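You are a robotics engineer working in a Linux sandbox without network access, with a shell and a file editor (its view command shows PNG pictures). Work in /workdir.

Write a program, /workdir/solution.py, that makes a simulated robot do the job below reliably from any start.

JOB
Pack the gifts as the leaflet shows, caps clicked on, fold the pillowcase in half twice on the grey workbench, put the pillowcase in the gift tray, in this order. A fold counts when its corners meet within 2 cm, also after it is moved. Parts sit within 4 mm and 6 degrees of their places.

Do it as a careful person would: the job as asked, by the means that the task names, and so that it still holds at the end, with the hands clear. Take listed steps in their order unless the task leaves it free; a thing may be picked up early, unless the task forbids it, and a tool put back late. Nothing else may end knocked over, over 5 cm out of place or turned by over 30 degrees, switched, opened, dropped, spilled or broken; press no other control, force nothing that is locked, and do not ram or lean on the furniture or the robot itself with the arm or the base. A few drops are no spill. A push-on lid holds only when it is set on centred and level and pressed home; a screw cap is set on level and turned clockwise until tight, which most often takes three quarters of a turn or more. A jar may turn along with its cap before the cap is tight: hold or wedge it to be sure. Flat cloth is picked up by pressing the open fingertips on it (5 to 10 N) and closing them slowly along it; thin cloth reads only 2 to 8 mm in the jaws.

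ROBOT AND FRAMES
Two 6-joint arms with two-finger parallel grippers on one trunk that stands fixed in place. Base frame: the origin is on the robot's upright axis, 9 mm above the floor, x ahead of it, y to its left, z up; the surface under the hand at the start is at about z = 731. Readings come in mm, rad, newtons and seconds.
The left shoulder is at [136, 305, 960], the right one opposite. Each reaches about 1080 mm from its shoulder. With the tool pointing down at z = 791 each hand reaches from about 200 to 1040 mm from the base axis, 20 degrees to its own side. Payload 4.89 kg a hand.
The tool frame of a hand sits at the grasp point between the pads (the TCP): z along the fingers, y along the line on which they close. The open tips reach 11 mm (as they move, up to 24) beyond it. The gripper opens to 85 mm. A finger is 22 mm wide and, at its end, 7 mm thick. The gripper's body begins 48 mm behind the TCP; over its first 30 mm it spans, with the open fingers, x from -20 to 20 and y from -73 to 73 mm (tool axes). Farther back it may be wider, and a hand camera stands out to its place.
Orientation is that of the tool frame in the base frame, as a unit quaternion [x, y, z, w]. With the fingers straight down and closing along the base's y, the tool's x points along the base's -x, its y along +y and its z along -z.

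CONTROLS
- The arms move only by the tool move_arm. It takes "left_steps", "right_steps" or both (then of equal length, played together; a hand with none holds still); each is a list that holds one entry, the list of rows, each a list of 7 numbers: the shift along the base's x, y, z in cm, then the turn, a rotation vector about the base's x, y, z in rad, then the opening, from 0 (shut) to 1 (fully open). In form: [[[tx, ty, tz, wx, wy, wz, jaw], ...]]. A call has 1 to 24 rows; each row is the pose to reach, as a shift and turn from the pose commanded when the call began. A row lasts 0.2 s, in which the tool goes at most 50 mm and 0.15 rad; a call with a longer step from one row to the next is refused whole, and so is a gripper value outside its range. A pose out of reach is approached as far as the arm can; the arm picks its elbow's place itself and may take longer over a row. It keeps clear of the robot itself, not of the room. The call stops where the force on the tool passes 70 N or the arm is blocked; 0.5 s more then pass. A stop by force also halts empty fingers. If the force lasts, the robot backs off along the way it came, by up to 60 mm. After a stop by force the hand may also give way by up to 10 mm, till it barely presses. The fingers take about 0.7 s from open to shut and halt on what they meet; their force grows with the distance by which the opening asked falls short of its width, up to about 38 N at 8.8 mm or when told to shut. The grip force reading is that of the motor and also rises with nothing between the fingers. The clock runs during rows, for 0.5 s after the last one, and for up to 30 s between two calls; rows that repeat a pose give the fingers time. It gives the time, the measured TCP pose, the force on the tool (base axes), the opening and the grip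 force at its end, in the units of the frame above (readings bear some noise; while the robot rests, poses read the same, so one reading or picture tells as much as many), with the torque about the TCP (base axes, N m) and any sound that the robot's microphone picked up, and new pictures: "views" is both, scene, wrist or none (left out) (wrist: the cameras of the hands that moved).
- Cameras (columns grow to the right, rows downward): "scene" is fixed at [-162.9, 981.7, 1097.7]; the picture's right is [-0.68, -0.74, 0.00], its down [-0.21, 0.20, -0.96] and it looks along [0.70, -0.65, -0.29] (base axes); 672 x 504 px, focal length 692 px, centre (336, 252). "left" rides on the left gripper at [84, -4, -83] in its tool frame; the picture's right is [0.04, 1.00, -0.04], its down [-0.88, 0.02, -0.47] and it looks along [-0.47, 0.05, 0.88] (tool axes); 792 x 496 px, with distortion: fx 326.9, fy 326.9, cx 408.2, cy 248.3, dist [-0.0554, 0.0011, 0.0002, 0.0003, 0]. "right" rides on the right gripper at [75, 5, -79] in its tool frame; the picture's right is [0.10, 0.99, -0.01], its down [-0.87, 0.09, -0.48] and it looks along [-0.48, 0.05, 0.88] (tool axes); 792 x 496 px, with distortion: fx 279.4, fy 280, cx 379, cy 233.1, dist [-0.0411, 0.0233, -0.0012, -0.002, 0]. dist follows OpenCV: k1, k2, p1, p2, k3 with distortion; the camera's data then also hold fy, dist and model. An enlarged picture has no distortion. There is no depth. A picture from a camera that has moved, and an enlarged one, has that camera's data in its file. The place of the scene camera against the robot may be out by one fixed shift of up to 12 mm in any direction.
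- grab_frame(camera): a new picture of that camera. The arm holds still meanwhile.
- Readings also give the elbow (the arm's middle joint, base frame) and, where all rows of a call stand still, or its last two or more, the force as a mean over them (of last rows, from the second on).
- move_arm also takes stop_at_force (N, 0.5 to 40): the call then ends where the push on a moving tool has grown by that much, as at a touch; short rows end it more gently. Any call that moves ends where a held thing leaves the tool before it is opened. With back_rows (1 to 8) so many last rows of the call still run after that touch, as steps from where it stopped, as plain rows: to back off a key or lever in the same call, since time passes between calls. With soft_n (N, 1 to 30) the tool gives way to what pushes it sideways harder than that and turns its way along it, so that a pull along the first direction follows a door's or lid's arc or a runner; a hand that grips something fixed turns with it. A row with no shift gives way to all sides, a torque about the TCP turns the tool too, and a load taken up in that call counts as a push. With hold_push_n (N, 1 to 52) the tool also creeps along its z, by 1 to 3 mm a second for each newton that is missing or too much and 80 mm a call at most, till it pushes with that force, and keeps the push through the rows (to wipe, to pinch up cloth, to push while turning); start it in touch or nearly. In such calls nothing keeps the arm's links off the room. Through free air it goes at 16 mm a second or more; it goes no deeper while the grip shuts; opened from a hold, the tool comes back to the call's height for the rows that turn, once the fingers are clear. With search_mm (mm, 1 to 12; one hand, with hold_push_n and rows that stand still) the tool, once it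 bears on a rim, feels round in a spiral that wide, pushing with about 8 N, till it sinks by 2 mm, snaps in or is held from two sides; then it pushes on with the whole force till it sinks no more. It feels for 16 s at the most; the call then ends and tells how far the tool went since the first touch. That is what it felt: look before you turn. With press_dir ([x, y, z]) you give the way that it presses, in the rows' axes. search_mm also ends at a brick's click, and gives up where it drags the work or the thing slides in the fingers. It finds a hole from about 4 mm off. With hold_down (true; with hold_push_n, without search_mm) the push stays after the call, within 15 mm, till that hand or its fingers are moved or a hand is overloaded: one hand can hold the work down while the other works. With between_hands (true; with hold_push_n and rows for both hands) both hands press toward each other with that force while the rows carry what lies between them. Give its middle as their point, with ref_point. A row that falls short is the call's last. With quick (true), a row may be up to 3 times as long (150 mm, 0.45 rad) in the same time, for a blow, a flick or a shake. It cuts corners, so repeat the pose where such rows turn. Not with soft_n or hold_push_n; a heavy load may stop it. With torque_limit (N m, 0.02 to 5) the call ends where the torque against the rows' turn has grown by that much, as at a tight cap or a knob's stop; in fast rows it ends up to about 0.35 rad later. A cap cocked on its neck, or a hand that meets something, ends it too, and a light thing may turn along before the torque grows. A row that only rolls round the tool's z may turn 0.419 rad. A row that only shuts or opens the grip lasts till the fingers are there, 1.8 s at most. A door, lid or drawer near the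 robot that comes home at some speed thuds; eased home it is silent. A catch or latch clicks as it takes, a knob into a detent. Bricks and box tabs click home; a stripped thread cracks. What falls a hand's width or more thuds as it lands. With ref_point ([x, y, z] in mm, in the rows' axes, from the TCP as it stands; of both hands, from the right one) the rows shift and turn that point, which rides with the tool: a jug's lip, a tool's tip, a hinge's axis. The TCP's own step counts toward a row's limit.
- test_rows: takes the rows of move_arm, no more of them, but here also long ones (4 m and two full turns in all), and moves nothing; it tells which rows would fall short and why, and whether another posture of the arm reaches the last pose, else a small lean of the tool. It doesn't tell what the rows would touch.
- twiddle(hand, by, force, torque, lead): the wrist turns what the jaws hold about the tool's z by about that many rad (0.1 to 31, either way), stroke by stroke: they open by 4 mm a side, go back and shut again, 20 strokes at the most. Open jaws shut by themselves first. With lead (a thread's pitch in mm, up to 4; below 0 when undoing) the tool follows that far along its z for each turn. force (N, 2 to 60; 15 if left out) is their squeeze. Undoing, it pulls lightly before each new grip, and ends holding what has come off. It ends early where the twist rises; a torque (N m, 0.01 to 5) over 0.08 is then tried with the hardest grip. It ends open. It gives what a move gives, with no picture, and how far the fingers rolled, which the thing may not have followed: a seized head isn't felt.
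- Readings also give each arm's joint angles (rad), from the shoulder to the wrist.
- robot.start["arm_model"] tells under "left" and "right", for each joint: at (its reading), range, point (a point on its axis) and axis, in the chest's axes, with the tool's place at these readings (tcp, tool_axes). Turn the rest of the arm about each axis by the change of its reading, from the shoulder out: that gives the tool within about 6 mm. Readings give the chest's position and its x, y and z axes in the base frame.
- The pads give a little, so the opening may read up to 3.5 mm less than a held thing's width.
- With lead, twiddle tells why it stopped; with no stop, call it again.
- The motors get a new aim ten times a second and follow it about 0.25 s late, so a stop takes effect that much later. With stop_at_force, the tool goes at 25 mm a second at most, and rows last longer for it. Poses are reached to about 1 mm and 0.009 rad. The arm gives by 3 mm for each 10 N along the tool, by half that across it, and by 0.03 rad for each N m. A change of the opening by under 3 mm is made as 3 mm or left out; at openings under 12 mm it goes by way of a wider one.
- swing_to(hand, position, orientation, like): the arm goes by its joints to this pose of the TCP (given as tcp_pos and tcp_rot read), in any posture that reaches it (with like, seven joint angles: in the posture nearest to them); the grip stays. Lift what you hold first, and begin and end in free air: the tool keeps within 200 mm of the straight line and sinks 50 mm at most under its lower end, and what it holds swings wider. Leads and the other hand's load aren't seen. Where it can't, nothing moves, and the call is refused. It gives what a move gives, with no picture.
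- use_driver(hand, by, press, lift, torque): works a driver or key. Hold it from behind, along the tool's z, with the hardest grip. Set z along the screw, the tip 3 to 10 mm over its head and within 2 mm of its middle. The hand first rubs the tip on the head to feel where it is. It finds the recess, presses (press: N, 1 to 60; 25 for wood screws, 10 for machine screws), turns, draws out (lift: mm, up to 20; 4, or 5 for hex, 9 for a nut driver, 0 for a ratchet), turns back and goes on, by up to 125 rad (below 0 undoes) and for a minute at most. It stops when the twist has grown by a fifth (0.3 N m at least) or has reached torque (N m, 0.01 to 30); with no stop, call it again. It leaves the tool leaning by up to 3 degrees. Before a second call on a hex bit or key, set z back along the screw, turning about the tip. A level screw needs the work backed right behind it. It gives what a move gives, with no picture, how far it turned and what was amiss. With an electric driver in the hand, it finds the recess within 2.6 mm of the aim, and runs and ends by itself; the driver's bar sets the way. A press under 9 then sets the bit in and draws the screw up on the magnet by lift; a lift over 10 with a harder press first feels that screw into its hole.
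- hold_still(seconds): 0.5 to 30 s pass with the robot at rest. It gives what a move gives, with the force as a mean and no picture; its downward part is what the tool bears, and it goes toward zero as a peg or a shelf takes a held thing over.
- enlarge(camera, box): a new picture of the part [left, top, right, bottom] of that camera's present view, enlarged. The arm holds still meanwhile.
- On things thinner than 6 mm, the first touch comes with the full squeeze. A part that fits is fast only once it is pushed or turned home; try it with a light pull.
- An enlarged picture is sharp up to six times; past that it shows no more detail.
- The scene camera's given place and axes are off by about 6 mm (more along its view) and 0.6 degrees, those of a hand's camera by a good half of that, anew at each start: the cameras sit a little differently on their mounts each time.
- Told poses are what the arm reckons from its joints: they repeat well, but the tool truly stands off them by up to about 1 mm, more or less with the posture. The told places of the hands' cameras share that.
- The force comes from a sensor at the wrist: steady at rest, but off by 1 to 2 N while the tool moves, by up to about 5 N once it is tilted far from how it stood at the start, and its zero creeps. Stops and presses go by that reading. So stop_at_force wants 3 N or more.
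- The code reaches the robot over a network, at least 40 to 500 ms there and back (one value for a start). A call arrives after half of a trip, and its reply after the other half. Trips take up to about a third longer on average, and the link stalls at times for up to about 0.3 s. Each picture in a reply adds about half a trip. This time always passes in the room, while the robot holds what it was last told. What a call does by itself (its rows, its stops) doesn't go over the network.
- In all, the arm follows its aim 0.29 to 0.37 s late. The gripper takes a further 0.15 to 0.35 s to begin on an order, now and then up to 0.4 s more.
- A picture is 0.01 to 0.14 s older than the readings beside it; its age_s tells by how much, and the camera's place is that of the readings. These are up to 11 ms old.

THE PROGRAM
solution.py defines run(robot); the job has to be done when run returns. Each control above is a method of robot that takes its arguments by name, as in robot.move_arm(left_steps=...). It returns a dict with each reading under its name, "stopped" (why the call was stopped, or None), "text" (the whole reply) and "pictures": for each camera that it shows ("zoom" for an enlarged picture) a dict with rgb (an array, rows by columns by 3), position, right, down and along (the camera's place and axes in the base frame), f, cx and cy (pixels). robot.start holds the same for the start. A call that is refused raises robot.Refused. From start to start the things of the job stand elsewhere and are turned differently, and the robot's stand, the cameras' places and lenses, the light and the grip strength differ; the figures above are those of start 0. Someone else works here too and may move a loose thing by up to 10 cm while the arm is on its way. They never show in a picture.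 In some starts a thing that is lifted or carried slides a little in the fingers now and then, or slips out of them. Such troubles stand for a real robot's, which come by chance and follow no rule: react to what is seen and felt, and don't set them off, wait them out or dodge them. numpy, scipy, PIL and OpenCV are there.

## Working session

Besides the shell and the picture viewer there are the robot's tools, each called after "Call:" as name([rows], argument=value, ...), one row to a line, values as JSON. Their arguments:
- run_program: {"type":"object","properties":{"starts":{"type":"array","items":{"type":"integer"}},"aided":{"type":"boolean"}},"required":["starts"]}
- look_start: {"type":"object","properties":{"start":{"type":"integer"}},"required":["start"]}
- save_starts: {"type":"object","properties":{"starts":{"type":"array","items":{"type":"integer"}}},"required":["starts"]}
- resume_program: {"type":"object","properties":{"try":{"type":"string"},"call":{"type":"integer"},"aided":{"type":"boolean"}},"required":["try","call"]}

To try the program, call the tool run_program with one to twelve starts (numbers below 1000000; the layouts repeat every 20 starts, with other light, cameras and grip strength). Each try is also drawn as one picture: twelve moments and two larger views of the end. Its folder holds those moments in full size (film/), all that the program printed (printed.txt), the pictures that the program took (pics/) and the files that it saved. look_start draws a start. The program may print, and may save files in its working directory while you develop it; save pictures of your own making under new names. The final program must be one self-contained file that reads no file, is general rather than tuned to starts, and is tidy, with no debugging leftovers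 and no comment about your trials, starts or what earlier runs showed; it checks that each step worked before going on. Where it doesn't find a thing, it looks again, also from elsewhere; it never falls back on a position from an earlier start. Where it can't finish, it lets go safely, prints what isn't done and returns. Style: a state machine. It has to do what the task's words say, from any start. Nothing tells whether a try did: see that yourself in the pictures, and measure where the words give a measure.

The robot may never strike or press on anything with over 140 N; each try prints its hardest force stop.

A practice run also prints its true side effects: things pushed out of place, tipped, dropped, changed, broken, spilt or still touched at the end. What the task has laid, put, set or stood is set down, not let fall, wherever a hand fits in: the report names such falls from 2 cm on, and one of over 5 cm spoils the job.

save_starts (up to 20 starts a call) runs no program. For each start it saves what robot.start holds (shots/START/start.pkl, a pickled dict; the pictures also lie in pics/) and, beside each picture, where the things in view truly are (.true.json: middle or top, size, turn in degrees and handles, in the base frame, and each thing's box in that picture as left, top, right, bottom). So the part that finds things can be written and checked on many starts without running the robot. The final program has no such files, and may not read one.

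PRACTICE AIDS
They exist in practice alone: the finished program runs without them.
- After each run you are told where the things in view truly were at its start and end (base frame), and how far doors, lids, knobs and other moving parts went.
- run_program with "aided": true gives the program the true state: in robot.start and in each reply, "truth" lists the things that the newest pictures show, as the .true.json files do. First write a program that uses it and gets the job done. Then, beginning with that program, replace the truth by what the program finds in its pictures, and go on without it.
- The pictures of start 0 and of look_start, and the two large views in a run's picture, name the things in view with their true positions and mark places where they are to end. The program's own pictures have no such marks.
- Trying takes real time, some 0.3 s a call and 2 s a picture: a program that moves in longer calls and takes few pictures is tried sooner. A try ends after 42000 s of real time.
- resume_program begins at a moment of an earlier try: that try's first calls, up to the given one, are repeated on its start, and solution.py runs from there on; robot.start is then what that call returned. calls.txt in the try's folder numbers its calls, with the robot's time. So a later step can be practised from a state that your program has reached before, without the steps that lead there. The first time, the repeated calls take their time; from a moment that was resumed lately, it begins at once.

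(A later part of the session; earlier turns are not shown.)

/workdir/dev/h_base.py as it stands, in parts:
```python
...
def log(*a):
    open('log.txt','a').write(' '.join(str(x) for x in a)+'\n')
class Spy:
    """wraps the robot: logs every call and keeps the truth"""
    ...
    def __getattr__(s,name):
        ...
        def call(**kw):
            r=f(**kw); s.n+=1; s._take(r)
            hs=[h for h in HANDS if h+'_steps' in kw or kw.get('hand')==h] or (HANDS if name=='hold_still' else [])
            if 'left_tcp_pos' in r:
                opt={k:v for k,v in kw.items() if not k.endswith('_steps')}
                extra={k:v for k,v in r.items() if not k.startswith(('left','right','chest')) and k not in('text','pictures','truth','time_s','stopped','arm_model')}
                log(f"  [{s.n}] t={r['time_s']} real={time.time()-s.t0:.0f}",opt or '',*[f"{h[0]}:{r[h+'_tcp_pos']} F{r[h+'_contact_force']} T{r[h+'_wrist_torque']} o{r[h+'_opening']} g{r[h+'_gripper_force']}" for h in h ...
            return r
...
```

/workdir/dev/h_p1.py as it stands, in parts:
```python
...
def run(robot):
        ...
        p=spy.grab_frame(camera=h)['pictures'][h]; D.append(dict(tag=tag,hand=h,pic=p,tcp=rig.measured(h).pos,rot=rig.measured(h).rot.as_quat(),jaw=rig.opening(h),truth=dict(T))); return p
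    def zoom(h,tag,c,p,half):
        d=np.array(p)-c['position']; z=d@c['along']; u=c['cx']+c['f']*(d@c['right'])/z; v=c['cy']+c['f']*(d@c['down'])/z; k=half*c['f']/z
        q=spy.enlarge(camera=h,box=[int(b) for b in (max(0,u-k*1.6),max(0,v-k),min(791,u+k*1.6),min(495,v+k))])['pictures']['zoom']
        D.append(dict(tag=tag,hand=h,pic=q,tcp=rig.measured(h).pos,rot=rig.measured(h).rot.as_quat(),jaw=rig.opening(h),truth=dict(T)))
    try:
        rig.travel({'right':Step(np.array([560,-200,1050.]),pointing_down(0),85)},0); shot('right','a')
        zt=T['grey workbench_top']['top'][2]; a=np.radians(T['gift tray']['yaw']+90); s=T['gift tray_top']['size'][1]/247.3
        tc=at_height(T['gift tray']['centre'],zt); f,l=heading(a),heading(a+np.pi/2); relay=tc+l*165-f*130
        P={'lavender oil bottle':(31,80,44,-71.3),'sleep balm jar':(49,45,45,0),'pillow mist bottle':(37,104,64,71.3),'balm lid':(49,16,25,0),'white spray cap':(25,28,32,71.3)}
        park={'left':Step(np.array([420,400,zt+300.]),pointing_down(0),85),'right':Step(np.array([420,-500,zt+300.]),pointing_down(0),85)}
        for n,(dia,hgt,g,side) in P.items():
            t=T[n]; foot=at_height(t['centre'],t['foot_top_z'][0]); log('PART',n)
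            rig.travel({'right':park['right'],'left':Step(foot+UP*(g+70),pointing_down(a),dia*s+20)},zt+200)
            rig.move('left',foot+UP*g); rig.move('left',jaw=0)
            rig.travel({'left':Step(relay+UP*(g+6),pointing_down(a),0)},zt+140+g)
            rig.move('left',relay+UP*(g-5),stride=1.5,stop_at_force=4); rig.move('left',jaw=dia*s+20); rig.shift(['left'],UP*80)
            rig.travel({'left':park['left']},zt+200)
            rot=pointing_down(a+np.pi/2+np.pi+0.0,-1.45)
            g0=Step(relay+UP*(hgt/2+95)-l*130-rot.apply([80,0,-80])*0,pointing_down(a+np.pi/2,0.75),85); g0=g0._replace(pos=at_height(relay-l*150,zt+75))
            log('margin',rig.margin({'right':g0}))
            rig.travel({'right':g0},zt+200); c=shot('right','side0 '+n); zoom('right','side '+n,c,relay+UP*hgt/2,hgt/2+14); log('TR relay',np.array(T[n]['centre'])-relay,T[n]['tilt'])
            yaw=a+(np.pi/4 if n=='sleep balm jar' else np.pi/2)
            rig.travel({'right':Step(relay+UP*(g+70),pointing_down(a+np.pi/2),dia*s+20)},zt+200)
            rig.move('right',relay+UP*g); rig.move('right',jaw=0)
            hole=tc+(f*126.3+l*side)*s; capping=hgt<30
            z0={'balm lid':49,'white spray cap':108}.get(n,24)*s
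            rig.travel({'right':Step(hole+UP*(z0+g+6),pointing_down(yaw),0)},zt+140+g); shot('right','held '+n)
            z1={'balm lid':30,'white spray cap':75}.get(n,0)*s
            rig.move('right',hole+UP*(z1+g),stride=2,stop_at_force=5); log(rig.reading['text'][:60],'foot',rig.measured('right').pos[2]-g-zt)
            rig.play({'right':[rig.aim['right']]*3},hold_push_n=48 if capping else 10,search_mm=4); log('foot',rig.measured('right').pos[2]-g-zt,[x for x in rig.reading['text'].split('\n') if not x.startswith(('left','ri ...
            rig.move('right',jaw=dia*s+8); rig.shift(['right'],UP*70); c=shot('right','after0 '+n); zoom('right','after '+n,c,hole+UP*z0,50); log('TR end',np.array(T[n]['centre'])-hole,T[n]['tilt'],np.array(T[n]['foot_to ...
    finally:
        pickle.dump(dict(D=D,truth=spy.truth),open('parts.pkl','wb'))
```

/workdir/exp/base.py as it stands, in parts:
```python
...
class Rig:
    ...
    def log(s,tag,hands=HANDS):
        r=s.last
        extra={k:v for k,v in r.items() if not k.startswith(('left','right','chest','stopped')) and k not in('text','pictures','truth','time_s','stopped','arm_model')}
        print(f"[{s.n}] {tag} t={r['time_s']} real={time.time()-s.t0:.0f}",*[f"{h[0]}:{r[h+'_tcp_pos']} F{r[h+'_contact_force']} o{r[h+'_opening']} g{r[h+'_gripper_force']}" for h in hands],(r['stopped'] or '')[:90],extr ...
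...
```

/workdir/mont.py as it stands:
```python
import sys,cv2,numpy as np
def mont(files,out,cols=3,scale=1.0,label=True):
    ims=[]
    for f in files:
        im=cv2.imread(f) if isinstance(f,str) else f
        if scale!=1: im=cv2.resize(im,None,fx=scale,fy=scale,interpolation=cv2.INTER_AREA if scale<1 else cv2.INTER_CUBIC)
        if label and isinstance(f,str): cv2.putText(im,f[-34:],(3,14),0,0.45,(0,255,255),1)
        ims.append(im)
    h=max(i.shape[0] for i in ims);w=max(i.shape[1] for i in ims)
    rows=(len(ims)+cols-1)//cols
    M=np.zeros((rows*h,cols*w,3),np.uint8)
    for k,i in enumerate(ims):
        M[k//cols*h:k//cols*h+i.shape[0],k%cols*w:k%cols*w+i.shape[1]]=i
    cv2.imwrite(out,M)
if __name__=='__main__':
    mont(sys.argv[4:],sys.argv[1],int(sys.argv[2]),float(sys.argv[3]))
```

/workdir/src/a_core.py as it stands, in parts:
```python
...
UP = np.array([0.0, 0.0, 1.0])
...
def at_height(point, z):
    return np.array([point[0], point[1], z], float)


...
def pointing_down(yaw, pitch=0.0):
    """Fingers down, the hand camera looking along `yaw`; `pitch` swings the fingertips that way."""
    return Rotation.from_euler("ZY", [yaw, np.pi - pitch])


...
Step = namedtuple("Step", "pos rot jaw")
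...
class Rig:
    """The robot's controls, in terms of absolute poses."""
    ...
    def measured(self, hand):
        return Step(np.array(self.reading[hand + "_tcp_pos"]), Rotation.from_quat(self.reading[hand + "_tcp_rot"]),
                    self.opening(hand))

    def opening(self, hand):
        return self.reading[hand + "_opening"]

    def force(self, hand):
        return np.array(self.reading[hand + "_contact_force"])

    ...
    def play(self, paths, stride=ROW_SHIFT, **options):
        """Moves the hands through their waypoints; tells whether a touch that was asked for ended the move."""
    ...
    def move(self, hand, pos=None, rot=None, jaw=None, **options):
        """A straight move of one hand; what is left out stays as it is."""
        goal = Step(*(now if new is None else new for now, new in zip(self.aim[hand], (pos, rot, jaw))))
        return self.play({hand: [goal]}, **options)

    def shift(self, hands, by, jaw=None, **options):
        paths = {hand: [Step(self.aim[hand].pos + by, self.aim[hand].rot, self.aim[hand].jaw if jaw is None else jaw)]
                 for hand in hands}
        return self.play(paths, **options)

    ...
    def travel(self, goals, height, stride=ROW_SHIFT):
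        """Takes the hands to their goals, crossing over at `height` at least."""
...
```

View /workdir/v/a.jpg

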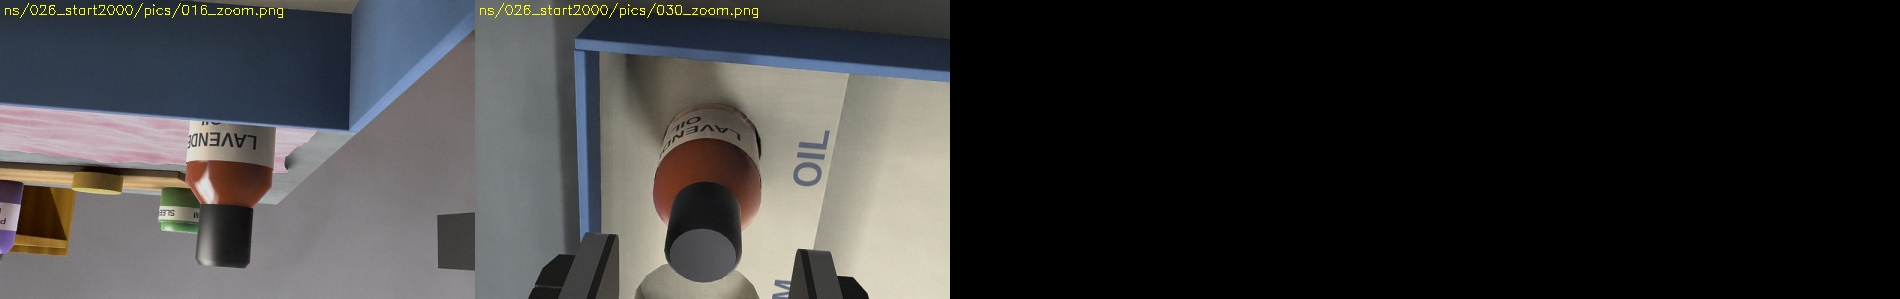

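```bash
cd /workdir && for d in runs/026_start2000 runs/026_start2008; do tail -7 $d/log.txt | cut -c1-330; done; grep -E "\[(4|5|6|12|13|14)\]" runs/026_start2000/log.txt | cut -c1-200; ls runs/026_start2000/film; python3 mont.py v/a.jpg 4 0.6 $(ls runs/026_start2000/film/* | tail -4) $(ls runs/026_start2008/film/* | tail -4)
```

```text
  [22] t=60.5 real=63  r:[891.9, -208.6, 844.5] F[-0.2, -0.4, -0.1] T[0.05, -0.03, 0.01] o39.6 g0.0  
TR end [-0.6  0.6 44. ] 0 [ 4. 84.]
PART sleep balm jar
  [25] t=65.5 real=67  l:[498.7, 506.3, 853.5] F[0.0, -0.1, 0.2] T[0.02, 0.01, 0.02] o69.1 g0.0 r:[419.1, -500.8, 1027.2] F[-0.1, 0.0, 0.1] T[0.0, -0.01, 0.02] o84.8 g0.0  
  [26] t=66.6 real=68  l:[499.9, 506.4, 783.5] F[-0.2, 0.0, 0.4] T[0.0, -0.02, 0.01] o69.1 g0.2  
  [27] t=68.7 real=70  l:[499.6, 506.0, 783.6] F[-0.4, 0.1, 0.4] T[-0.04, -0.06, 0.01] o48.0 g27.2  
  [28] t=70.0 real=71  l:[502.2, 488.8, 916.0] F[-0.1, 0.0, -0.4] T[-0.01, 0.01, -0.01] o26.4 g1.7 stopped in row 4 (left hand): the held thing left the tool; the commanded pose is now the measured one {'stopped in row 4 (left hand)': 'the held thing left the tool; the commanded pose is now the measured one'}
  [22] t=60.9 real=65  r:[739.6, -300.2, 865.1] F[-0.3, -0.3, -0.2] T[0.01, -0.01, -0.05] o39.6 g0.0  
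TR end [ 1.3 -1.5 43. ] 0 [ 4. 83.]
PART sleep balm jar
  [25] t=65.4 real=68  l:[415.8, 514.0, 861.7] F[0.2, -0.4, 0.2] T[0.05, 0.02, 0.0] o69.1 g0.0 r:[418.8, -500.2, 1047.6] F[0.0, 0.5, -0.3] T[-0.07, 0.01, -0.01] o85.2 g0.0  
  [26] t=66.7 real=69  l:[415.6, 514.0, 792.0] F[0.2, -0.3, 0.2] T[0.05, 0.03, -0.01] o69.1 g0.0  
  [27] t=68.9 real=72  l:[415.4, 514.0, 792.0] F[0.1, -0.4, 0.7] T[0.05, 0.01, 0.0] o48.4 g27.7  
  [28] t=70.5 real=73  l:[416.0, 510.8, 933.5] F[0.2, -0.2, 0.0] T[0.02, 0.05, -0.01] o4.8 g2.4 stopped in row 5 (left hand): the held thing left the tool; the commanded pose is now the measured one {'stopped in row 5 (left hand)': 'the held thing left the tool; the commanded pose is now the measured one'}
  [4] t=6.0 real=5  l:[606.1, 559.9, 783.1] F[0.0, 0.0, 0.5] T[-0.01, 0.01, 0.0] o51.1 g0.0  
  [5] t=8.3 real=7  l:[606.1, 560.0, 783.3] F[0.2, 0.3, 0.6] T[-0.04, 0.01, 0.01] o29.5 g26.7  
  [6] t=13.4 real=13  l:[586.2, -40.0, 781.3] F[0.0, -0.3, 0.1] T[0.05, 0.01, 0.0] o29.5 g26.8  
  [14] t=29.7 real=26  r:[586.5, -39.8, 845.3] F[-0.5, -0.3, 0.6] T[0.04, -0.07, 0.02] o51.1 g0.0  
00_0s.png
01_6s.png
02_6s.png
03_13s.png
04_21s.png
05_30s.png
06_30s.png
07_36s.png
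08_58s.png
09_65s.png
10_65s.png
11_70s.png
```

View /workdir/v/a.jpg

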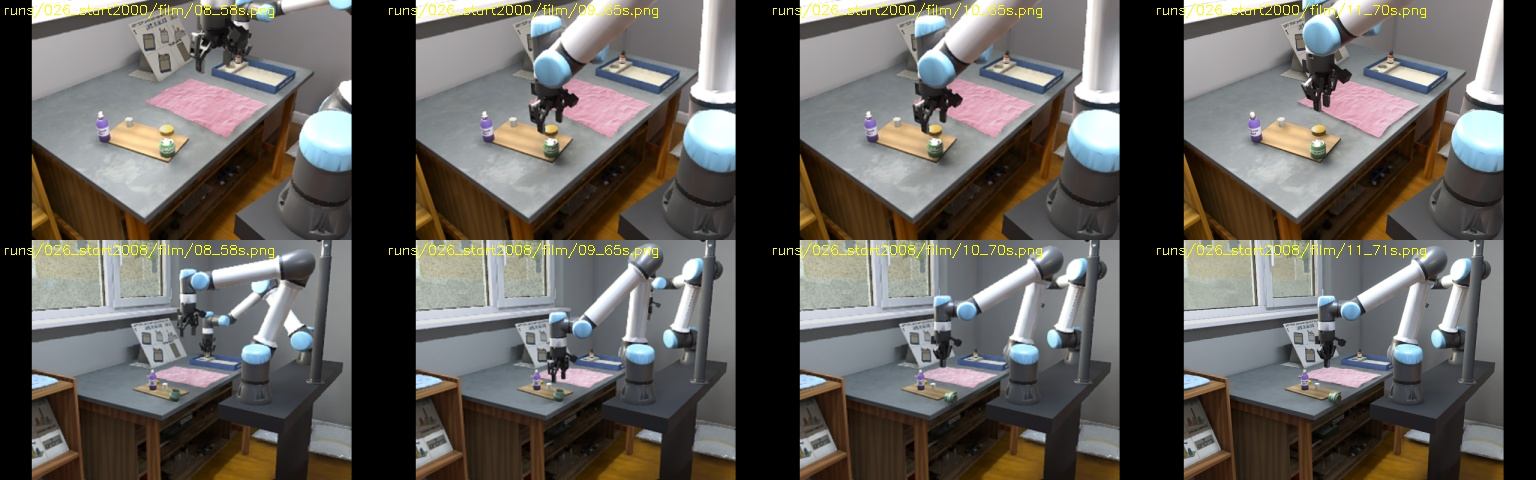

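```bash
cd /workdir && cat > dev/h_p2.py <<'E'

def run(robot):
    spy=Spy(robot); rig=Rig(spy); T=spy.truth; n='sleep balm jar'
    rig.travel({'right':Step(np.array([460,-400,1050.]),pointing_down(0),85)},0); spy.grab_frame(camera='left')
    zt=T['grey workbench_top']['top'][2]
    for g,st in ((28,46),(28,46),(38,46),(45,12),(38,46),(45,46),(45,46)):
        t=T[n]
        if t['tilt']>20: break
        foot=at_height(t['centre'],t['foot_top_z'][0])
        rig.travel({'left':Step(foot+UP*(g+70),pointing_down(0),70)},zt+140)
        rig.move('left',foot+UP*g); rig.move('left',jaw=0); o=rig.opening('left'),rig.reading['left_gripper_force']
        try:
            rig.shift(['left'],UP*140,stride=st); rig.shift(['left'],np.array([0,-150,0])); rig.shift(['left'],np.array([0,150,0]),views='wrist')
            log('TR',g,st,o,'held',np.array(T[n]['centre'])-t['centre']-UP*140,T[n]['tilt'],rig.opening('left'),rig.force('left'))
            rig.move('left',foot+UP*(g+12)); rig.move('left',foot+UP*(g-5),stride=1.5,stop_at_force=4); rig.move('left',jaw=70); rig.shift(['left'],UP*70)
        except Slipped:
            log('TR',g,st,o,'SLIP',rig.reading['stopped'][:20],rig.measured('left').pos-foot-UP*g); rig.move('left',jaw=70)
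        spy.grab_frame(camera='left')
E
cat src/a_core.py dev/h_base.py dev/h_p2.py > solution.py
```

```text
(no output)
```

Call:
run_program(starts=[2000,2020,2040,2004,2024,2044], aided=true)

```text
start 2000: the program ran to its end; ended at 119 s after 79 calls; force stops 0; side effects: none; picture: runs/027_start2000/film.png
truly, at the start (base frame, mm): pillow mist bottle middle [692.0, 629.0, 791.0], turned -49.0 degrees; sleep balm jar middle [500.0, 507.0, 761.0], turned 4.0 degrees; lavender oil bottle middle [606.0, 560.0, 779.0], turned 139.0 degrees; white spray cap middle [718.0, 522.0, 753.0], turned -111.0 degrees; balm lid middle [599.0, 443.0, 747.0], turned 126.0 degrees; pillowcase middle [688.0, 191.0, 731.0], its own corners [[452.0, 298.0, 732.0], [520.0, 4.0, 732.0], [914.0, 90.0, 733.0], [846.0, 383.0, 732.0]], 100% lying open; grey workbench top [865.0, 203.0, 731.0], turned -76.0 degrees; gift tray top [715.0, -178.0, 735.0], turned -76.0 degrees; small gift board middle [616.0, 522.0, 735.0], turned -65.0 degrees; gift tray middle [753.0, -169.0, 751.0], turned -76.0 degrees
truly, at the end (base frame, mm): pillow mist bottle middle [692.0, 629.0, 791.0], turned -49.0 degrees; sleep balm jar middle [501.0, 507.0, 761.0], turned 9.0 degrees; lavender oil bottle middle [606.0, 560.0, 779.0], turned 139.0 degrees; white spray cap middle [718.0, 522.0, 753.0], turned -111.0 degrees; balm lid middle [599.0, 443.0, 747.0], turned 126.0 degrees; pillowcase middle [688.0, 191.0, 731.0], its own corners [[452.0, 298.0, 732.0], [520.0, 4.0, 732.0], [914.0, 90.0, 733.0], [846.0, 383.0, 732.0]], 100% lying open; grey workbench top [865.0, 203.0, 731.0], turned -76.0 degrees; gift tray top [715.0, -178.0, 735.0], turned -76.0 degrees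; small gift board middle [616.0, 522.0, 735.0], turned -65.0 degrees

start 2020: the program ran to its end; ended at 116 s after 71 calls; force stops 0; side effects: none; picture: runs/027_start2020/film.png
truly, at the start (base frame, mm): pillow mist bottle middle [691.0, 629.0, 791.0], turned -49.0 degrees; sleep balm jar middle [500.0, 508.0, 761.0], turned 4.0 degrees; lavender oil bottle middle [606.0, 560.0, 779.0], turned 139.0 degrees; white spray cap middle [718.0, 522.0, 753.0], turned -111.0 degrees; balm lid middle [599.0, 443.0, 747.0], turned 126.0 degrees; pillowcase middle [688.0, 192.0, 731.0], its own corners [[452.0, 298.0, 732.0], [520.0, 4.0, 732.0], [914.0, 90.0, 733.0], [846.0, 383.0, 732.0]], 100% lying open; grey workbench top [864.0, 203.0, 731.0], turned -76.0 degrees; gift tray top [715.0, -177.0, 735.0], turned -76.0 degrees; small gift board middle [616.0, 522.0, 735.0], turned -65.0 degrees; gift tray middle [753.0, -168.0, 751.0], turned -76.0 degrees
truly, at the end (base frame, mm): pillow mist bottle middle [691.0, 629.0, 791.0], turned -49.0 degrees; sleep balm jar middle [500.0, 481.0, 761.0], turned 11.0 degrees; lavender oil bottle middle [606.0, 560.0, 779.0], turned 139.0 degrees; white spray cap middle [718.0, 522.0, 753.0], turned -111.0 degrees; balm lid middle [599.0, 443.0, 747.0], turned 126.0 degrees; pillowcase middle [688.0, 192.0, 731.0], its own corners [[452.0, 298.0, 732.0], [520.0, 4.0, 732.0], [914.0, 90.0, 733.0], [846.0, 383.0, 732.0]], 100% lying open; grey workbench top [864.0, 203.0, 731.0], turned -76.0 degrees; small gift board middle [616.0, 522.0, 735.0], turned -65.0 degrees

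start 2040: the program ran to its end; ended at 120 s after 74 calls; force stops 0; side effects: none; picture: runs/027_start2040/film.png
truly, at the start (base frame, mm): pillow mist bottle middle [691.0, 629.0, 791.0], turned -49.0 degrees; sleep balm jar middle [500.0, 508.0, 761.0], turned 4.0 degrees; lavender oil bottle middle [606.0, 560.0, 779.0], turned 139.0 degrees; white spray cap middle [718.0, 522.0, 753.0], turned -111.0 degrees; balm lid middle [599.0, 443.0, 747.0], turned 126.0 degrees; pillowcase middle [688.0, 192.0, 731.0], its own corners [[452.0, 298.0, 732.0], [520.0, 4.0, 732.0], [914.0, 90.0, 733.0], [846.0, 383.0, 732.0]], 100% lying open; grey workbench top [864.0, 203.0, 731.0], turned -76.0 degrees; gift tray top [715.0, -177.0, 735.0], turned -76.0 degrees; small gift board middle [616.0, 522.0, 735.0], turned -65.0 degrees; gift tray middle [753.0, -168.0, 751.0], turned -76.0 degrees
truly, at the end (base frame, mm): pillow mist bottle middle [691.0, 629.0, 791.0], turned -49.0 degrees; sleep balm jar middle [556.0, 498.0, 761.0], turned 11.0 degrees; lavender oil bottle middle [606.0, 561.0, 779.0], turned 139.0 degrees; white spray cap middle [718.0, 522.0, 753.0], turned -111.0 degrees; balm lid middle [599.0, 443.0, 747.0], turned 126.0 degrees; pillowcase middle [688.0, 192.0, 731.0], its own corners [[452.0, 298.0, 732.0], [520.0, 4.0, 732.0], [914.0, 90.0, 733.0], [846.0, 383.0, 732.0]], 100% lying open; grey workbench top [864.0, 203.0, 731.0], turned -76.0 degrees; small gift board middle [616.0, 522.0, 735.0], turned -65.0 degrees

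start 2004: the program ran to its end; ended at 120 s after 79 calls; force stops 0; side effects: none; picture: runs/027_start2004/film.png
truly, at the start (base frame, mm): pillow mist bottle middle [480.0, 418.0, 795.0], turned -55.0 degrees; sleep balm jar middle [420.0, 324.0, 759.0], turned -165.0 degrees; lavender oil bottle middle [671.0, 408.0, 784.0], turned -78.0 degrees; white spray cap middle [567.0, 419.0, 759.0], turned 160.0 degrees; balm lid middle [593.0, 349.0, 754.0], turned -82.0 degrees; pillowcase middle [576.0, 43.0, 738.0], its own corners [[369.0, 198.0, 739.0], [372.0, -104.0, 739.0], [774.0, -105.0, 740.0], [772.0, 196.0, 739.0]], 100% lying open; grey workbench top [751.0, 16.0, 738.0], turned -89.0 degrees; gift tray top [525.0, -323.0, 742.0], turned -89.0 degrees; small gift board middle [555.0, 390.0, 742.0], turned -106.0 degrees; gift tray middle [562.0, -323.0, 757.0], turned -89.0 degrees; gift set leaflet middle [945.0, 4.0, 875.0], turned -80.0 degrees
truly, at the end (base frame, mm): pillow mist bottle middle [480.0, 418.0, 795.0], turned -55.0 degrees; sleep balm jar middle [423.0, 325.0, 759.0], turned -167.0 degrees; lavender oil bottle middle [671.0, 408.0, 784.0], turned -78.0 degrees; white spray cap middle [567.0, 419.0, 759.0], turned 160.0 degrees; balm lid middle [593.0, 349.0, 754.0], turned -82.0 degrees; pillowcase middle [576.0, 43.0, 738.0], its own corners [[369.0, 198.0, 739.0], [372.0, -104.0, 739.0], [774.0, -105.0, 740.0], [772.0, 196.0, 739.0]], 100% lying open; grey workbench top [751.0, 16.0, 738.0], turned -89.0 degrees; gift tray top [525.0, -323.0, 742.0], turned -89.0 degrees; small gift board middle [555.0, 390.0, 742.0], turned -106.0 degrees; gift tray middle [562.0, -323.0, 757.0], turned -89.0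 degrees

start 2024: the program ran to its end; ended at 125 s after 79 calls; force stops 0; side effects: none; picture: runs/027_start2024/film.png
truly, at the start (base frame, mm): pillow mist bottle middle [480.0, 418.0, 795.0], turned -55.0 degrees; sleep balm jar middle [420.0, 324.0, 759.0], turned -165.0 degrees; lavender oil bottle middle [671.0, 408.0, 784.0], turned -78.0 degrees; white spray cap middle [567.0, 419.0, 759.0], turned 160.0 degrees; balm lid middle [593.0, 349.0, 754.0], turned -82.0 degrees; pillowcase middle [576.0, 43.0, 738.0], its own corners [[369.0, 198.0, 739.0], [372.0, -104.0, 739.0], [774.0, -105.0, 740.0], [772.0, 196.0, 739.0]], 100% lying open; grey workbench top [751.0, 16.0, 738.0], turned -89.0 degrees; gift tray top [525.0, -323.0, 742.0], turned -89.0 degrees; small gift board middle [555.0, 390.0, 742.0], turned -106.0 degrees; gift set leaflet middle [945.0, 4.0, 875.0], turned -80.0 degrees; gift tray middle [562.0, -323.0, 757.0], turned -89.0 degrees
truly, at the end (base frame, mm): pillow mist bottle middle [480.0, 418.0, 795.0], turned -55.0 degrees; sleep balm jar middle [423.0, 326.0, 759.0], turned -169.0 degrees; lavender oil bottle middle [671.0, 408.0, 784.0], turned -78.0 degrees; white spray cap middle [567.0, 419.0, 759.0], turned 160.0 degrees; balm lid middle [593.0, 349.0, 754.0], turned -82.0 degrees; pillowcase middle [576.0, 43.0, 738.0], its own corners [[369.0, 198.0, 739.0], [372.0, -104.0, 739.0], [774.0, -105.0, 740.0], [772.0, 196.0, 739.0]], 100% lying open; grey workbench top [751.0, 16.0, 738.0], turned -89.0 degrees; gift tray top [525.0, -323.0, 742.0], turned -89.0 degrees; small gift board middle [555.0, 390.0, 742.0], turned -106.0 degrees; gift tray middle [562.0, -323.0, 757.0],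 turned -89.0 degrees

start 2044: the program ran to its end; ended at 122 s after 79 calls; force stops 0; side effects: none; picture: runs/027_start2044/film.png
truly, at the start (base frame, mm): pillow mist bottle middle [480.0, 418.0, 795.0], turned -55.0 degrees; sleep balm jar middle [420.0, 324.0, 759.0], turned -165.0 degrees; lavender oil bottle middle [671.0, 408.0, 784.0], turned -78.0 degrees; white spray cap middle [567.0, 419.0, 759.0], turned 160.0 degrees; balm lid middle [593.0, 349.0, 754.0], turned -82.0 degrees; pillowcase middle [576.0, 43.0, 738.0], its own corners [[369.0, 198.0, 739.0], [372.0, -104.0, 739.0], [774.0, -105.0, 740.0], [772.0, 196.0, 739.0]], 100% lying open; grey workbench top [751.0, 16.0, 738.0], turned -89.0 degrees; gift tray top [525.0, -323.0, 742.0], turned -89.0 degrees; small gift board middle [555.0, 390.0, 742.0], turned -106.0 degrees; gift tray middle [562.0, -323.0, 757.0], turned -89.0 degrees
truly, at the end (base frame, mm): pillow mist bottle middle [480.0, 418.0, 795.0], turned -55.0 degrees; sleep balm jar middle [423.0, 324.0, 759.0], turned -166.0 degrees; lavender oil bottle middle [671.0, 408.0, 784.0], turned -78.0 degrees; white spray cap middle [567.0, 419.0, 759.0], turned 160.0 degrees; balm lid middle [593.0, 349.0, 754.0], turned -82.0 degrees; pillowcase middle [576.0, 43.0, 738.0], its own corners [[369.0, 198.0, 739.0], [372.0, -104.0, 739.0], [774.0, -105.0, 740.0], [772.0, 196.0, 739.0]], 100% lying open; grey workbench top [751.0, 16.0, 738.0], turned -89.0 degrees; gift tray top [525.0, -323.0, 742.0], turned -89.0 degrees; small gift board middle [555.0, 390.0, 742.0], turned -106.0 degrees; gift tray middle [562.0, -323.0, 757.0], turned -89.0 degrees
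```

```bash
cd /workdir; for d in runs/027_*; do echo $d; grep -E "TR" $d/log.txt | cut -c1-200; done
```

```text
runs/027_start2000
TR 28 46 (48.8, 26.6) held [0. 0. 0.] 0 48.8 [ 0.  -0.8 -0.7]
TR 28 46 (48.8, 26.9) held [0. 0. 1.] 0 48.8 [ 0.3 -0.3 -0.6]
TR 38 46 (48.8, 26.6) held [0. 0. 0.] 0 48.8 [ 0.3 -0.8 -0.5]
TR 45 12 (48.8, 26.8) held [ 1.  0. -1.] 0 48.8 [ 0.2 -0.4 -0.4]
TR 38 46 (48.8, 26.9) held [0. 0. 0.] 0 48.8 [-0.2 -0.4 -0.3]
TR 45 46 (48.8, 26.6) held [0. 0. 0.] 0 48.4 [ 0.3 -0.4 -0.3]
TR 45 46 (48.4, 26.9) held [0. 0. 0.] 0 48.4 [-0.1 -0.4 -0.5]
runs/027_start2004
TR 28 46 (45.5, 25.3) held [0. 0. 0.] 0 45.5 [ 0.5 -0.7 -0.3]
TR 28 46 (45.5, 25.3) held [0. 0. 0.] 0 45.5 [-0.1  0.   0. ]
TR 38 46 (45.5, 25.4) held [0. 0. 0.] 0 45.5 [-0.1 -0.4 -0.2]
TR 45 12 (45.5, 26.1) held [1. 1. 0.] 0 45.5 [-0.2  0.1 -0.7]
TR 38 46 (45.5, 25.2) held [0. 0. 0.] 0 45.5 [0.1 0.4 0.2]
TR 45 46 (45.2, 25.5) held [ 0.  0. -1.] 0 45.2 [-0.8  0.5  0.1]
TR 45 46 (45.2, 25.5) held [0. 0. 0.] 0 45.2 [ 1.   0.1 -0.9]
runs/027_start2020
TR 28 46 (49.0, 28.6) held [0. 0. 0.] 0 49.0 [0.  0.9 0.2]
TR 28 46 (49.0, 28.1) held [0. 0. 0.] 0 49.0 [ 0.1  0.7 -0.9]
TR 38 46 (49.0, 28.4) SLIP stopped in row 4 (le [ -0.4   0.7 140.4]
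TR 45 12 (47.9, 28.6) held [0. 1. 0.] 0 47.9 [-0.6  0.3 -0.8]
TR 38 46 (47.9, 29.0) held [-1.  0.  0.] 0 47.9 [-0.1  0.3 -0.5]
TR 45 46 (47.9, 28.7) held [-1.  1.  0.] 0 47.9 [-0.6  0.7 -0.3]
TR 45 46 (47.9, 29.0) SLIP stopped in row 4 (le [  0.    0.  139.7]
runs/027_start2024
TR 28 46 (45.6, 38.1) held [0. 0. 0.] 0 45.6 [ 0.   0.3 -0.6]
TR 28 46 (45.6, 38.1) held [0. 0. 0.] 0 45.6 [-0.4  0.  -1. ]
TR 38 46 (45.6, 38.6) held [-1.  0.  0.] 0 45.6 [ 0.4  0.  -0.3]
TR 45 12 (45.6, 37.9) held [ 0.  0. -3.] 0 45.1 [-0.2 -0.3 -1. ]
TR 38 46 (45.1, 38.6) held [0. 0. 0.] 0 45.1 [ 0.  -0.5 -0.8]
TR 45 46 (45.1, 38.3) held [0. 0. 0.] 0 45.1 [-0.3 -0.3 -0.8]
TR 45 46 (45.1, 38.5) held [-1. -1. -6.] 0 45.1 [-0.1  0.2 -1.1]
runs/027_start2040
TR 28 46 (0.0, 30.1) held [  56.  -12. -140.] 0 0.0 [-1.1 -0.6  0.4]
TR 28 46 (48.8, 37.1) held [0. 0. 0.] 0 48.8 [-0.2 -1.3 -0.5]
TR 38 46 (48.8, 36.5) held [0. 0. 1.] 0 48.5 [ 0.  -0.9 -0.2]
TR 45 12 (48.5, 36.8) SLIP stopped in row 7 (le [ 0.  -0.2 73.2]
TR 38 46 (48.1, 36.4) held [0. 0. 0.] 0 48.1 [-0.9 -0.8 -0.7]
TR 45 46 (48.1, 36.8) held [-1.  0. -5.] 0 48.1 [-0.3 -0.6 -0.7]
TR 45 46 (48.1, 36.3) held [0. 1. 0.] 0 48.1 [-1.2 -0.7 -0.2]
runs/027_start2044
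TR 28 46 (45.6, 41.4) held [ 1. -1. -1.] 0 45.6 [ 0.4 -0.6 -0.6]
TR 28 46 (45.6, 41.2) held [-1.  0.  0.] 0 45.6 [ 0.7 -1.2 -0.4]
TR 38 46 (45.6, 41.6) held [ 0.  0. -1.] 0 45.6 [ 0.7 -0.6 -0.6]
TR 45 12 (45.6, 41.4) held [0. 0. 0.] 0 45.6 [ 0.5 -0.4  0.1]
TR 38 46 (45.6, 41.8) held [-1.  0. -1.] 0 45.6 [ 0.6 -0.6 -0.4]
TR 45 46 (45.6, 41.6) held [0. 0. 0.] 0 45.6 [ 0.8 -0.8 -0.6]
TR 45 46 (45.6, 41.3) held [0. 0. 0.] 0 45.6 [ 0.6 -0.7 -0.8]
```

```bash
cd /workdir && python3 - <<'E'
s=open('dev/h_p1.py').read()
s=s.replace('''            rig.travel({'right':park['right'],'left':Step(foot+UP*(g+70),pointing_down(a),dia*s+20)},zt+200)
            rig.move('left',foot+UP*g); rig.move('left',jaw=0)
''','''            def pick(h,yaw):
                for _ in range(4):
                    rig.travel({h:Step(at_height(T[n]['centre'],zt+g+80),pointing_down(yaw),dia*s+20)},zt+160); spy.grab_frame(camera=h)
                    foot=at_height(T[n]['centre'],T[n]['foot_top_z'][0]); rig.move(h,foot+UP*(g+70))
                    rig.move(h,foot+UP*g); rig.move(h,jaw=0)
                    try:
                        rig.shift([h],UP*140)
                        if rig.opening(h)>5: return
                    except Slipped: log('TR SLIP')
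            rig.travel({'right':park['right']},zt+200); pick('left',a)
''')
s=s.replace('''            rig.travel({'right':Step(relay+UP*(g+70),pointing_down(a+np.pi/2),dia*s+20)},zt+200)
            rig.move('right',relay+UP*g); rig.move('right',jaw=0)
''','''            pick('right',a+np.pi/2)
''')
s=s.replace("pointing_down(a+np.pi/2,0.75),85); g0=g0._replace(pos=at_height(relay-l*150,zt+75))","pointing_down(a,0.75),85); g0=g0._replace(pos=at_height(relay-f*70,zt+70))").replace('relay=tc+l*165-f*130','relay=tc+l*165-f*30')
s=s.replace("rig.play({'right':[rig.aim['right']]*3},hold_push_n=48 if capping else 10,search_mm=4)","rig.play({'right':[rig.aim['right']]*8},hold_push_n=48 if capping else 5)").replace("log(rig.reading['text'][:60],'foot'","log('foot'")
open('dev/h_p1.py','w').write(s)
s=open('dev/h_base.py').read()
s=s.replace("if not k.startswith(('left','right','chest'))","if not k.startswith(('left','right','chest','stopped'))").replace("(r['stopped'] or '')[:200]","(r['stopped'] or '')[11:90]")
open('dev/h_base.py','w').write(s)
E
cat src/a_core.py dev/h_base.py dev/h_p1.py > solution.py
```

```text
(no output)
```

Call:
run_program(starts=[2000,2060,2080], aided=true)

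```text
start 2000: the program crashed; ended at 253 s after 143 calls; force stops 1, the hardest at 73 N; side effects: none; picture: runs/028_start2000/film.png
truly, at the start (base frame, mm): pillow mist bottle middle [692.0, 629.0, 791.0], turned -49.0 degrees; sleep balm jar middle [500.0, 507.0, 761.0], turned 4.0 degrees; lavender oil bottle middle [606.0, 560.0, 779.0], turned 139.0 degrees; white spray cap middle [718.0, 522.0, 753.0], turned -111.0 degrees; balm lid middle [599.0, 443.0, 747.0], turned 126.0 degrees; pillowcase middle [688.0, 191.0, 731.0], its own corners [[452.0, 298.0, 732.0], [520.0, 4.0, 732.0], [914.0, 90.0, 733.0], [846.0, 383.0, 732.0]], 100% lying open; grey workbench top [865.0, 203.0, 731.0], turned -76.0 degrees; gift tray top [715.0, -178.0, 735.0], turned -76.0 degrees; small gift board middle [616.0, 522.0, 735.0], turned -65.0 degrees; gift tray middle [753.0, -169.0, 751.0], turned -76.0 degrees
truly, at the end (base frame, mm): pillow mist bottle middle [858.0, -70.0, 787.0], turned -48.0 degrees; white spray cap middle [684.0, -16.0, 745.0], turned -112.0 degrees; balm lid middle [878.0, -138.0, 780.0], turned 128.0 degrees; pillowcase middle [688.0, 191.0, 731.0], its own corners [[452.0, 298.0, 732.0], [520.0, 4.0, 732.0], [914.0, 90.0, 733.0], [846.0, 383.0, 732.0]], 100% lying open; grey workbench top [865.0, 203.0, 731.0], turned -76.0 degrees; gift tray top [716.0, -180.0, 735.0], turned -76.0 degrees; gift tray middle [754.0, -170.0, 751.0], turned -76.0 degrees; small gift board middle [616.0, 522.0, 735.0], turned -65.0 degrees
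Traceback (most recent call last):
  File "solution.py", line 330, in run
    pick('right',a+np.pi/2)
    ~~~~^^^^^^^^^^^^^^^^^^^
  File "solution.py", line 316, in pick
    rig.move(h,foot+UP*g); rig.move(h,jaw=0)
    ~~~~~~~~^^^^^^^^^^^^^
  File "solution.py", line 223, in move
    return self.play({hand: [goal]}, **options)
           ~~~~~~~~~^^^^^^^^^^^^^^^^^^^^^^^^^^^
  File "solution.py", line 200, in play
    raise Trouble(stopped)
<run_path>.Trouble: stopped in row 2 (right hand): the force on the tool passed its limit at 73 N (the readings are from after the stop); the commanded pose is now the measured one

start 2060: the program ran to its end; ended at 263 s after 147 calls; force stops 0; side effects: none; picture: runs/028_start2060/film.png
truly, at the start (base frame, mm): pillow mist bottle middle [692.0, 629.0, 791.0], turned -49.0 degrees; sleep balm jar middle [500.0, 507.0, 761.0], turned 4.0 degrees; lavender oil bottle middle [606.0, 560.0, 779.0], turned 139.0 degrees; white spray cap middle [718.0, 522.0, 753.0], turned -111.0 degrees; balm lid middle [599.0, 443.0, 747.0], turned 126.0 degrees; pillowcase middle [688.0, 191.0, 731.0], its own corners [[452.0, 298.0, 732.0], [520.0, 4.0, 732.0], [914.0, 90.0, 733.0], [846.0, 383.0, 732.0]], 100% lying open; grey workbench top [865.0, 203.0, 731.0], turned -76.0 degrees; gift tray top [715.0, -178.0, 735.0], turned -76.0 degrees; small gift board middle [616.0, 522.0, 735.0], turned -65.0 degrees; gift tray middle [753.0, -169.0, 751.0], turned -76.0 degrees
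truly, at the end (base frame, mm): pillow mist bottle middle [862.0, -68.0, 787.0], turned -43.0 degrees; sleep balm jar middle [878.0, -138.0, 757.0], turned -41.0 degrees; lavender oil bottle middle [896.0, -207.0, 775.0], turned 138.0 degrees; white spray cap middle [862.0, -68.0, 832.0], turned -105.0 degrees; balm lid middle [878.0, -138.0, 779.0], turned 126.0 degrees; pillowcase middle [688.0, 191.0, 731.0], its own corners [[452.0, 298.0, 732.0], [520.0, 4.0, 732.0], [914.0, 90.0, 733.0], [846.0, 383.0, 732.0]], 100% lying open; grey workbench top [865.0, 203.0, 731.0], turned -76.0 degrees; gift tray top [718.0, -177.0, 735.0], turned -76.0 degrees; gift tray middle [757.0, -168.0, 751.0], turned -76.0 degrees; gift set leaflet middle [1140.0, 86.0, 857.0], turned -66.0 degrees; small gift board middle [616.0, 522.0, 735.0], turned -65.0 degrees

start 2080: the program crashed; ended at 264 s after 137 calls; force stops 1, the hardest at 70 N; side effects: none; picture: runs/028_start2080/film.png
truly, at the start (base frame, mm): pillow mist bottle middle [692.0, 629.0, 791.0], turned -49.0 degrees; sleep balm jar middle [500.0, 507.0, 761.0], turned 4.0 degrees; lavender oil bottle middle [606.0, 560.0, 779.0], turned 139.0 degrees; white spray cap middle [718.0, 522.0, 753.0], turned -111.0 degrees; balm lid middle [599.0, 443.0, 747.0], turned 126.0 degrees; pillowcase middle [688.0, 191.0, 731.0], its own corners [[452.0, 298.0, 732.0], [520.0, 4.0, 732.0], [914.0, 90.0, 733.0], [846.0, 383.0, 732.0]], 100% lying open; grey workbench top [865.0, 203.0, 731.0], turned -76.0 degrees; gift tray top [715.0, -178.0, 735.0], turned -76.0 degrees; small gift board middle [616.0, 522.0, 735.0], turned -65.0 degrees; gift tray middle [753.0, -169.0, 751.0],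 turned -76.0 degrees
truly, at the end (base frame, mm): pillow mist bottle middle [859.0, -69.0, 787.0], turned -43.0 degrees; sleep balm jar middle [878.0, -138.0, 757.0], turned -40.0 degrees; white spray cap middle [684.0, -15.0, 745.0], turned -112.0 degrees; balm lid middle [878.0, -138.0, 779.0], turned 128.0 degrees; pillowcase middle [688.0, 191.0, 731.0], its own corners [[452.0, 298.0, 732.0], [520.0, 4.0, 732.0], [914.0, 90.0, 733.0], [846.0, 383.0, 732.0]], 100% lying open; grey workbench top [865.0, 203.0, 731.0], turned -76.0 degrees; gift tray middle [754.0, -168.0, 751.0], turned -76.0 degrees; small gift board middle [616.0, 522.0, 735.0], turned -65.0 degrees; terminal thumb nut middle [787.0, -71.0, 372.0], turned -76.0 degrees; terminal thumb nut middle [803.0, -139.0, 372.0], turned -76.0 degrees; black timer knob middle [860.0, -54.0, 375.0], turned -111.0 degrees; green welder base middle [783.0, 183.0, 420.0], turned -76.0 degrees
Traceback (most recent call last):
  File "solution.py", line 330, in run
    pick('right',a+np.pi/2)
    ~~~~^^^^^^^^^^^^^^^^^^^
  File "solution.py", line 316, in pick
    rig.move(h,foot+UP*g); rig.move(h,jaw=0)
    ~~~~~~~~^^^^^^^^^^^^^
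  File "solution.py", line 223, in move
    return self.play({hand: [goal]}, **options)
           ~~~~~~~~~^^^^^^^^^^^^^^^^^^^^^^^^^^^
  File "solution.py", line 200, in play
    raise Trouble(stopped)
<run_path>.Trouble: stopped in row 2 (right hand): the force on the tool passed its limit at 70 N (the readings are from after the stop); the commanded pose is now the measured one
```

```bash
cd /workdir; for d in runs/028_*; do echo $d; grep -E "PART|TR [Se]|foot" $d/log.txt | cut -c1-200 | tr '\n' ' ' | sed 's/PART/\n/g'; echo;  grep -E "hold_push_n': 48" -B1 $d/log.txt | grep hold | cut -c1-250; done; python3 mont.py v/a.jpg 4 0.6 $(ls runs/028_start2060/pics/*zoom.png)
```

```text
runs/028_start2000

 lavender oil bottle TR SLIP foot 5.600000000000023 foot 5.600000000000023 ['time_s: 56.5'] TR end [-0.6  0.6 44. ] 0 [ 4. 84.] 
 sleep balm jar foot 1.6000000000000227 foot 1.6000000000000227 ['time_s: 109.2'] TR end [ 0.6  0.5 26. ] 0 [ 4. 49.] 
 pillow mist bottle foot 4.0 foot 4.0 ['time_s: 161.5'] TR end [-0.2  0.4 56. ] 0 [  4. 108.] 
 balm lid foot 39.60000000000002 foot 32.799999999999955 ['time_s: 212.1'] TR end [ 1.6  0.5 49. ] 0 [41. 57.] 
 white spray cap 
  [120] t=212.1 real=190 {'hold_push_n': 48} r:[876.2, -138.3, 788.8] F[-6.6, -1.9, 47.8] T[-0.19, 0.85, 0.02] o48.8 g26.2  
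runs/028_start2060

 lavender oil bottle foot 4.899999999999977 foot 4.899999999999977 ['time_s: 50.8'] TR end [-0.6 -0.4 44. ] 0 [ 4. 84.] 
 sleep balm jar foot 1.7999999999999545 foot 1.7999999999999545 ['time_s: 104.7'] TR end [ 0.6 -0.5 26. ] 0 [ 4. 49.] 
 pillow mist bottle foot 1.2000000000000455 foot 1.2000000000000455 ['time_s: 157.9'] TR end [-0.2  0.4 56. ] 0 [  4. 108.] 
 balm lid foot 38.700000000000045 foot 17.600000000000023 ['time_s: 209.4', 'heard: snap'] TR end [ 3.6  0.5 48. ] 0 [40. 56.] 
 white spray cap foot 98.29999999999995 foot 73.39999999999998 ['time_s: 259.2'] TR end [  3.8   1.4 101. ] 0 [ 87. 115.] 
  [114] t=209.4 real=187 {'hold_push_n': 48} r:[876.2, -138.5, 773.6] F[-7.6, -0.7, 38.1] T[-0.06, 0.46, 0.06] o48.4 g26.2  {'heard': 'snap'}
  [143] t=259.2 real=235 {'hold_push_n': 48} r:[859.8, -68.2, 836.4] F[3.6, 3.1, 24.7] T[-0.15, -0.19, -0.02] o24.4 g24.8  
runs/028_start2080

 lavender oil bottle foot 11.600000000000023 foot 11.600000000000023 ['time_s: 51.7'] TR end [ 0.4 -1.4 44. ] 0 [ 4. 84.] 
 sleep balm jar foot 1.8999999999999773 foot 1.8999999999999773 ['time_s: 109.1'] TR end [ 0.6  0.5 26. ] 0 [ 4. 49.] 
 pillow mist bottle foot 1.2999999999999545 foot 1.2999999999999545 ['time_s: 165.4'] TR end [-0.2  0.4 56. ] 0 [  4. 108.] 
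 balm lid foot 42.10000000000002 foot 33.89999999999998 ['time_s: 220.6', 'heard: snap'] TR end [ 2.6  0.5 48. ] 0 [40. 56.] 
 white spray cap 
  [114] t=220.6 real=191 {'hold_push_n': 48} r:[876.4, -138.1, 789.9] F[-7.2, -2.8, 45.0] T[-0.08, 0.34, -0.04] o48.9 g39.6  {'heard': 'snap'}
```

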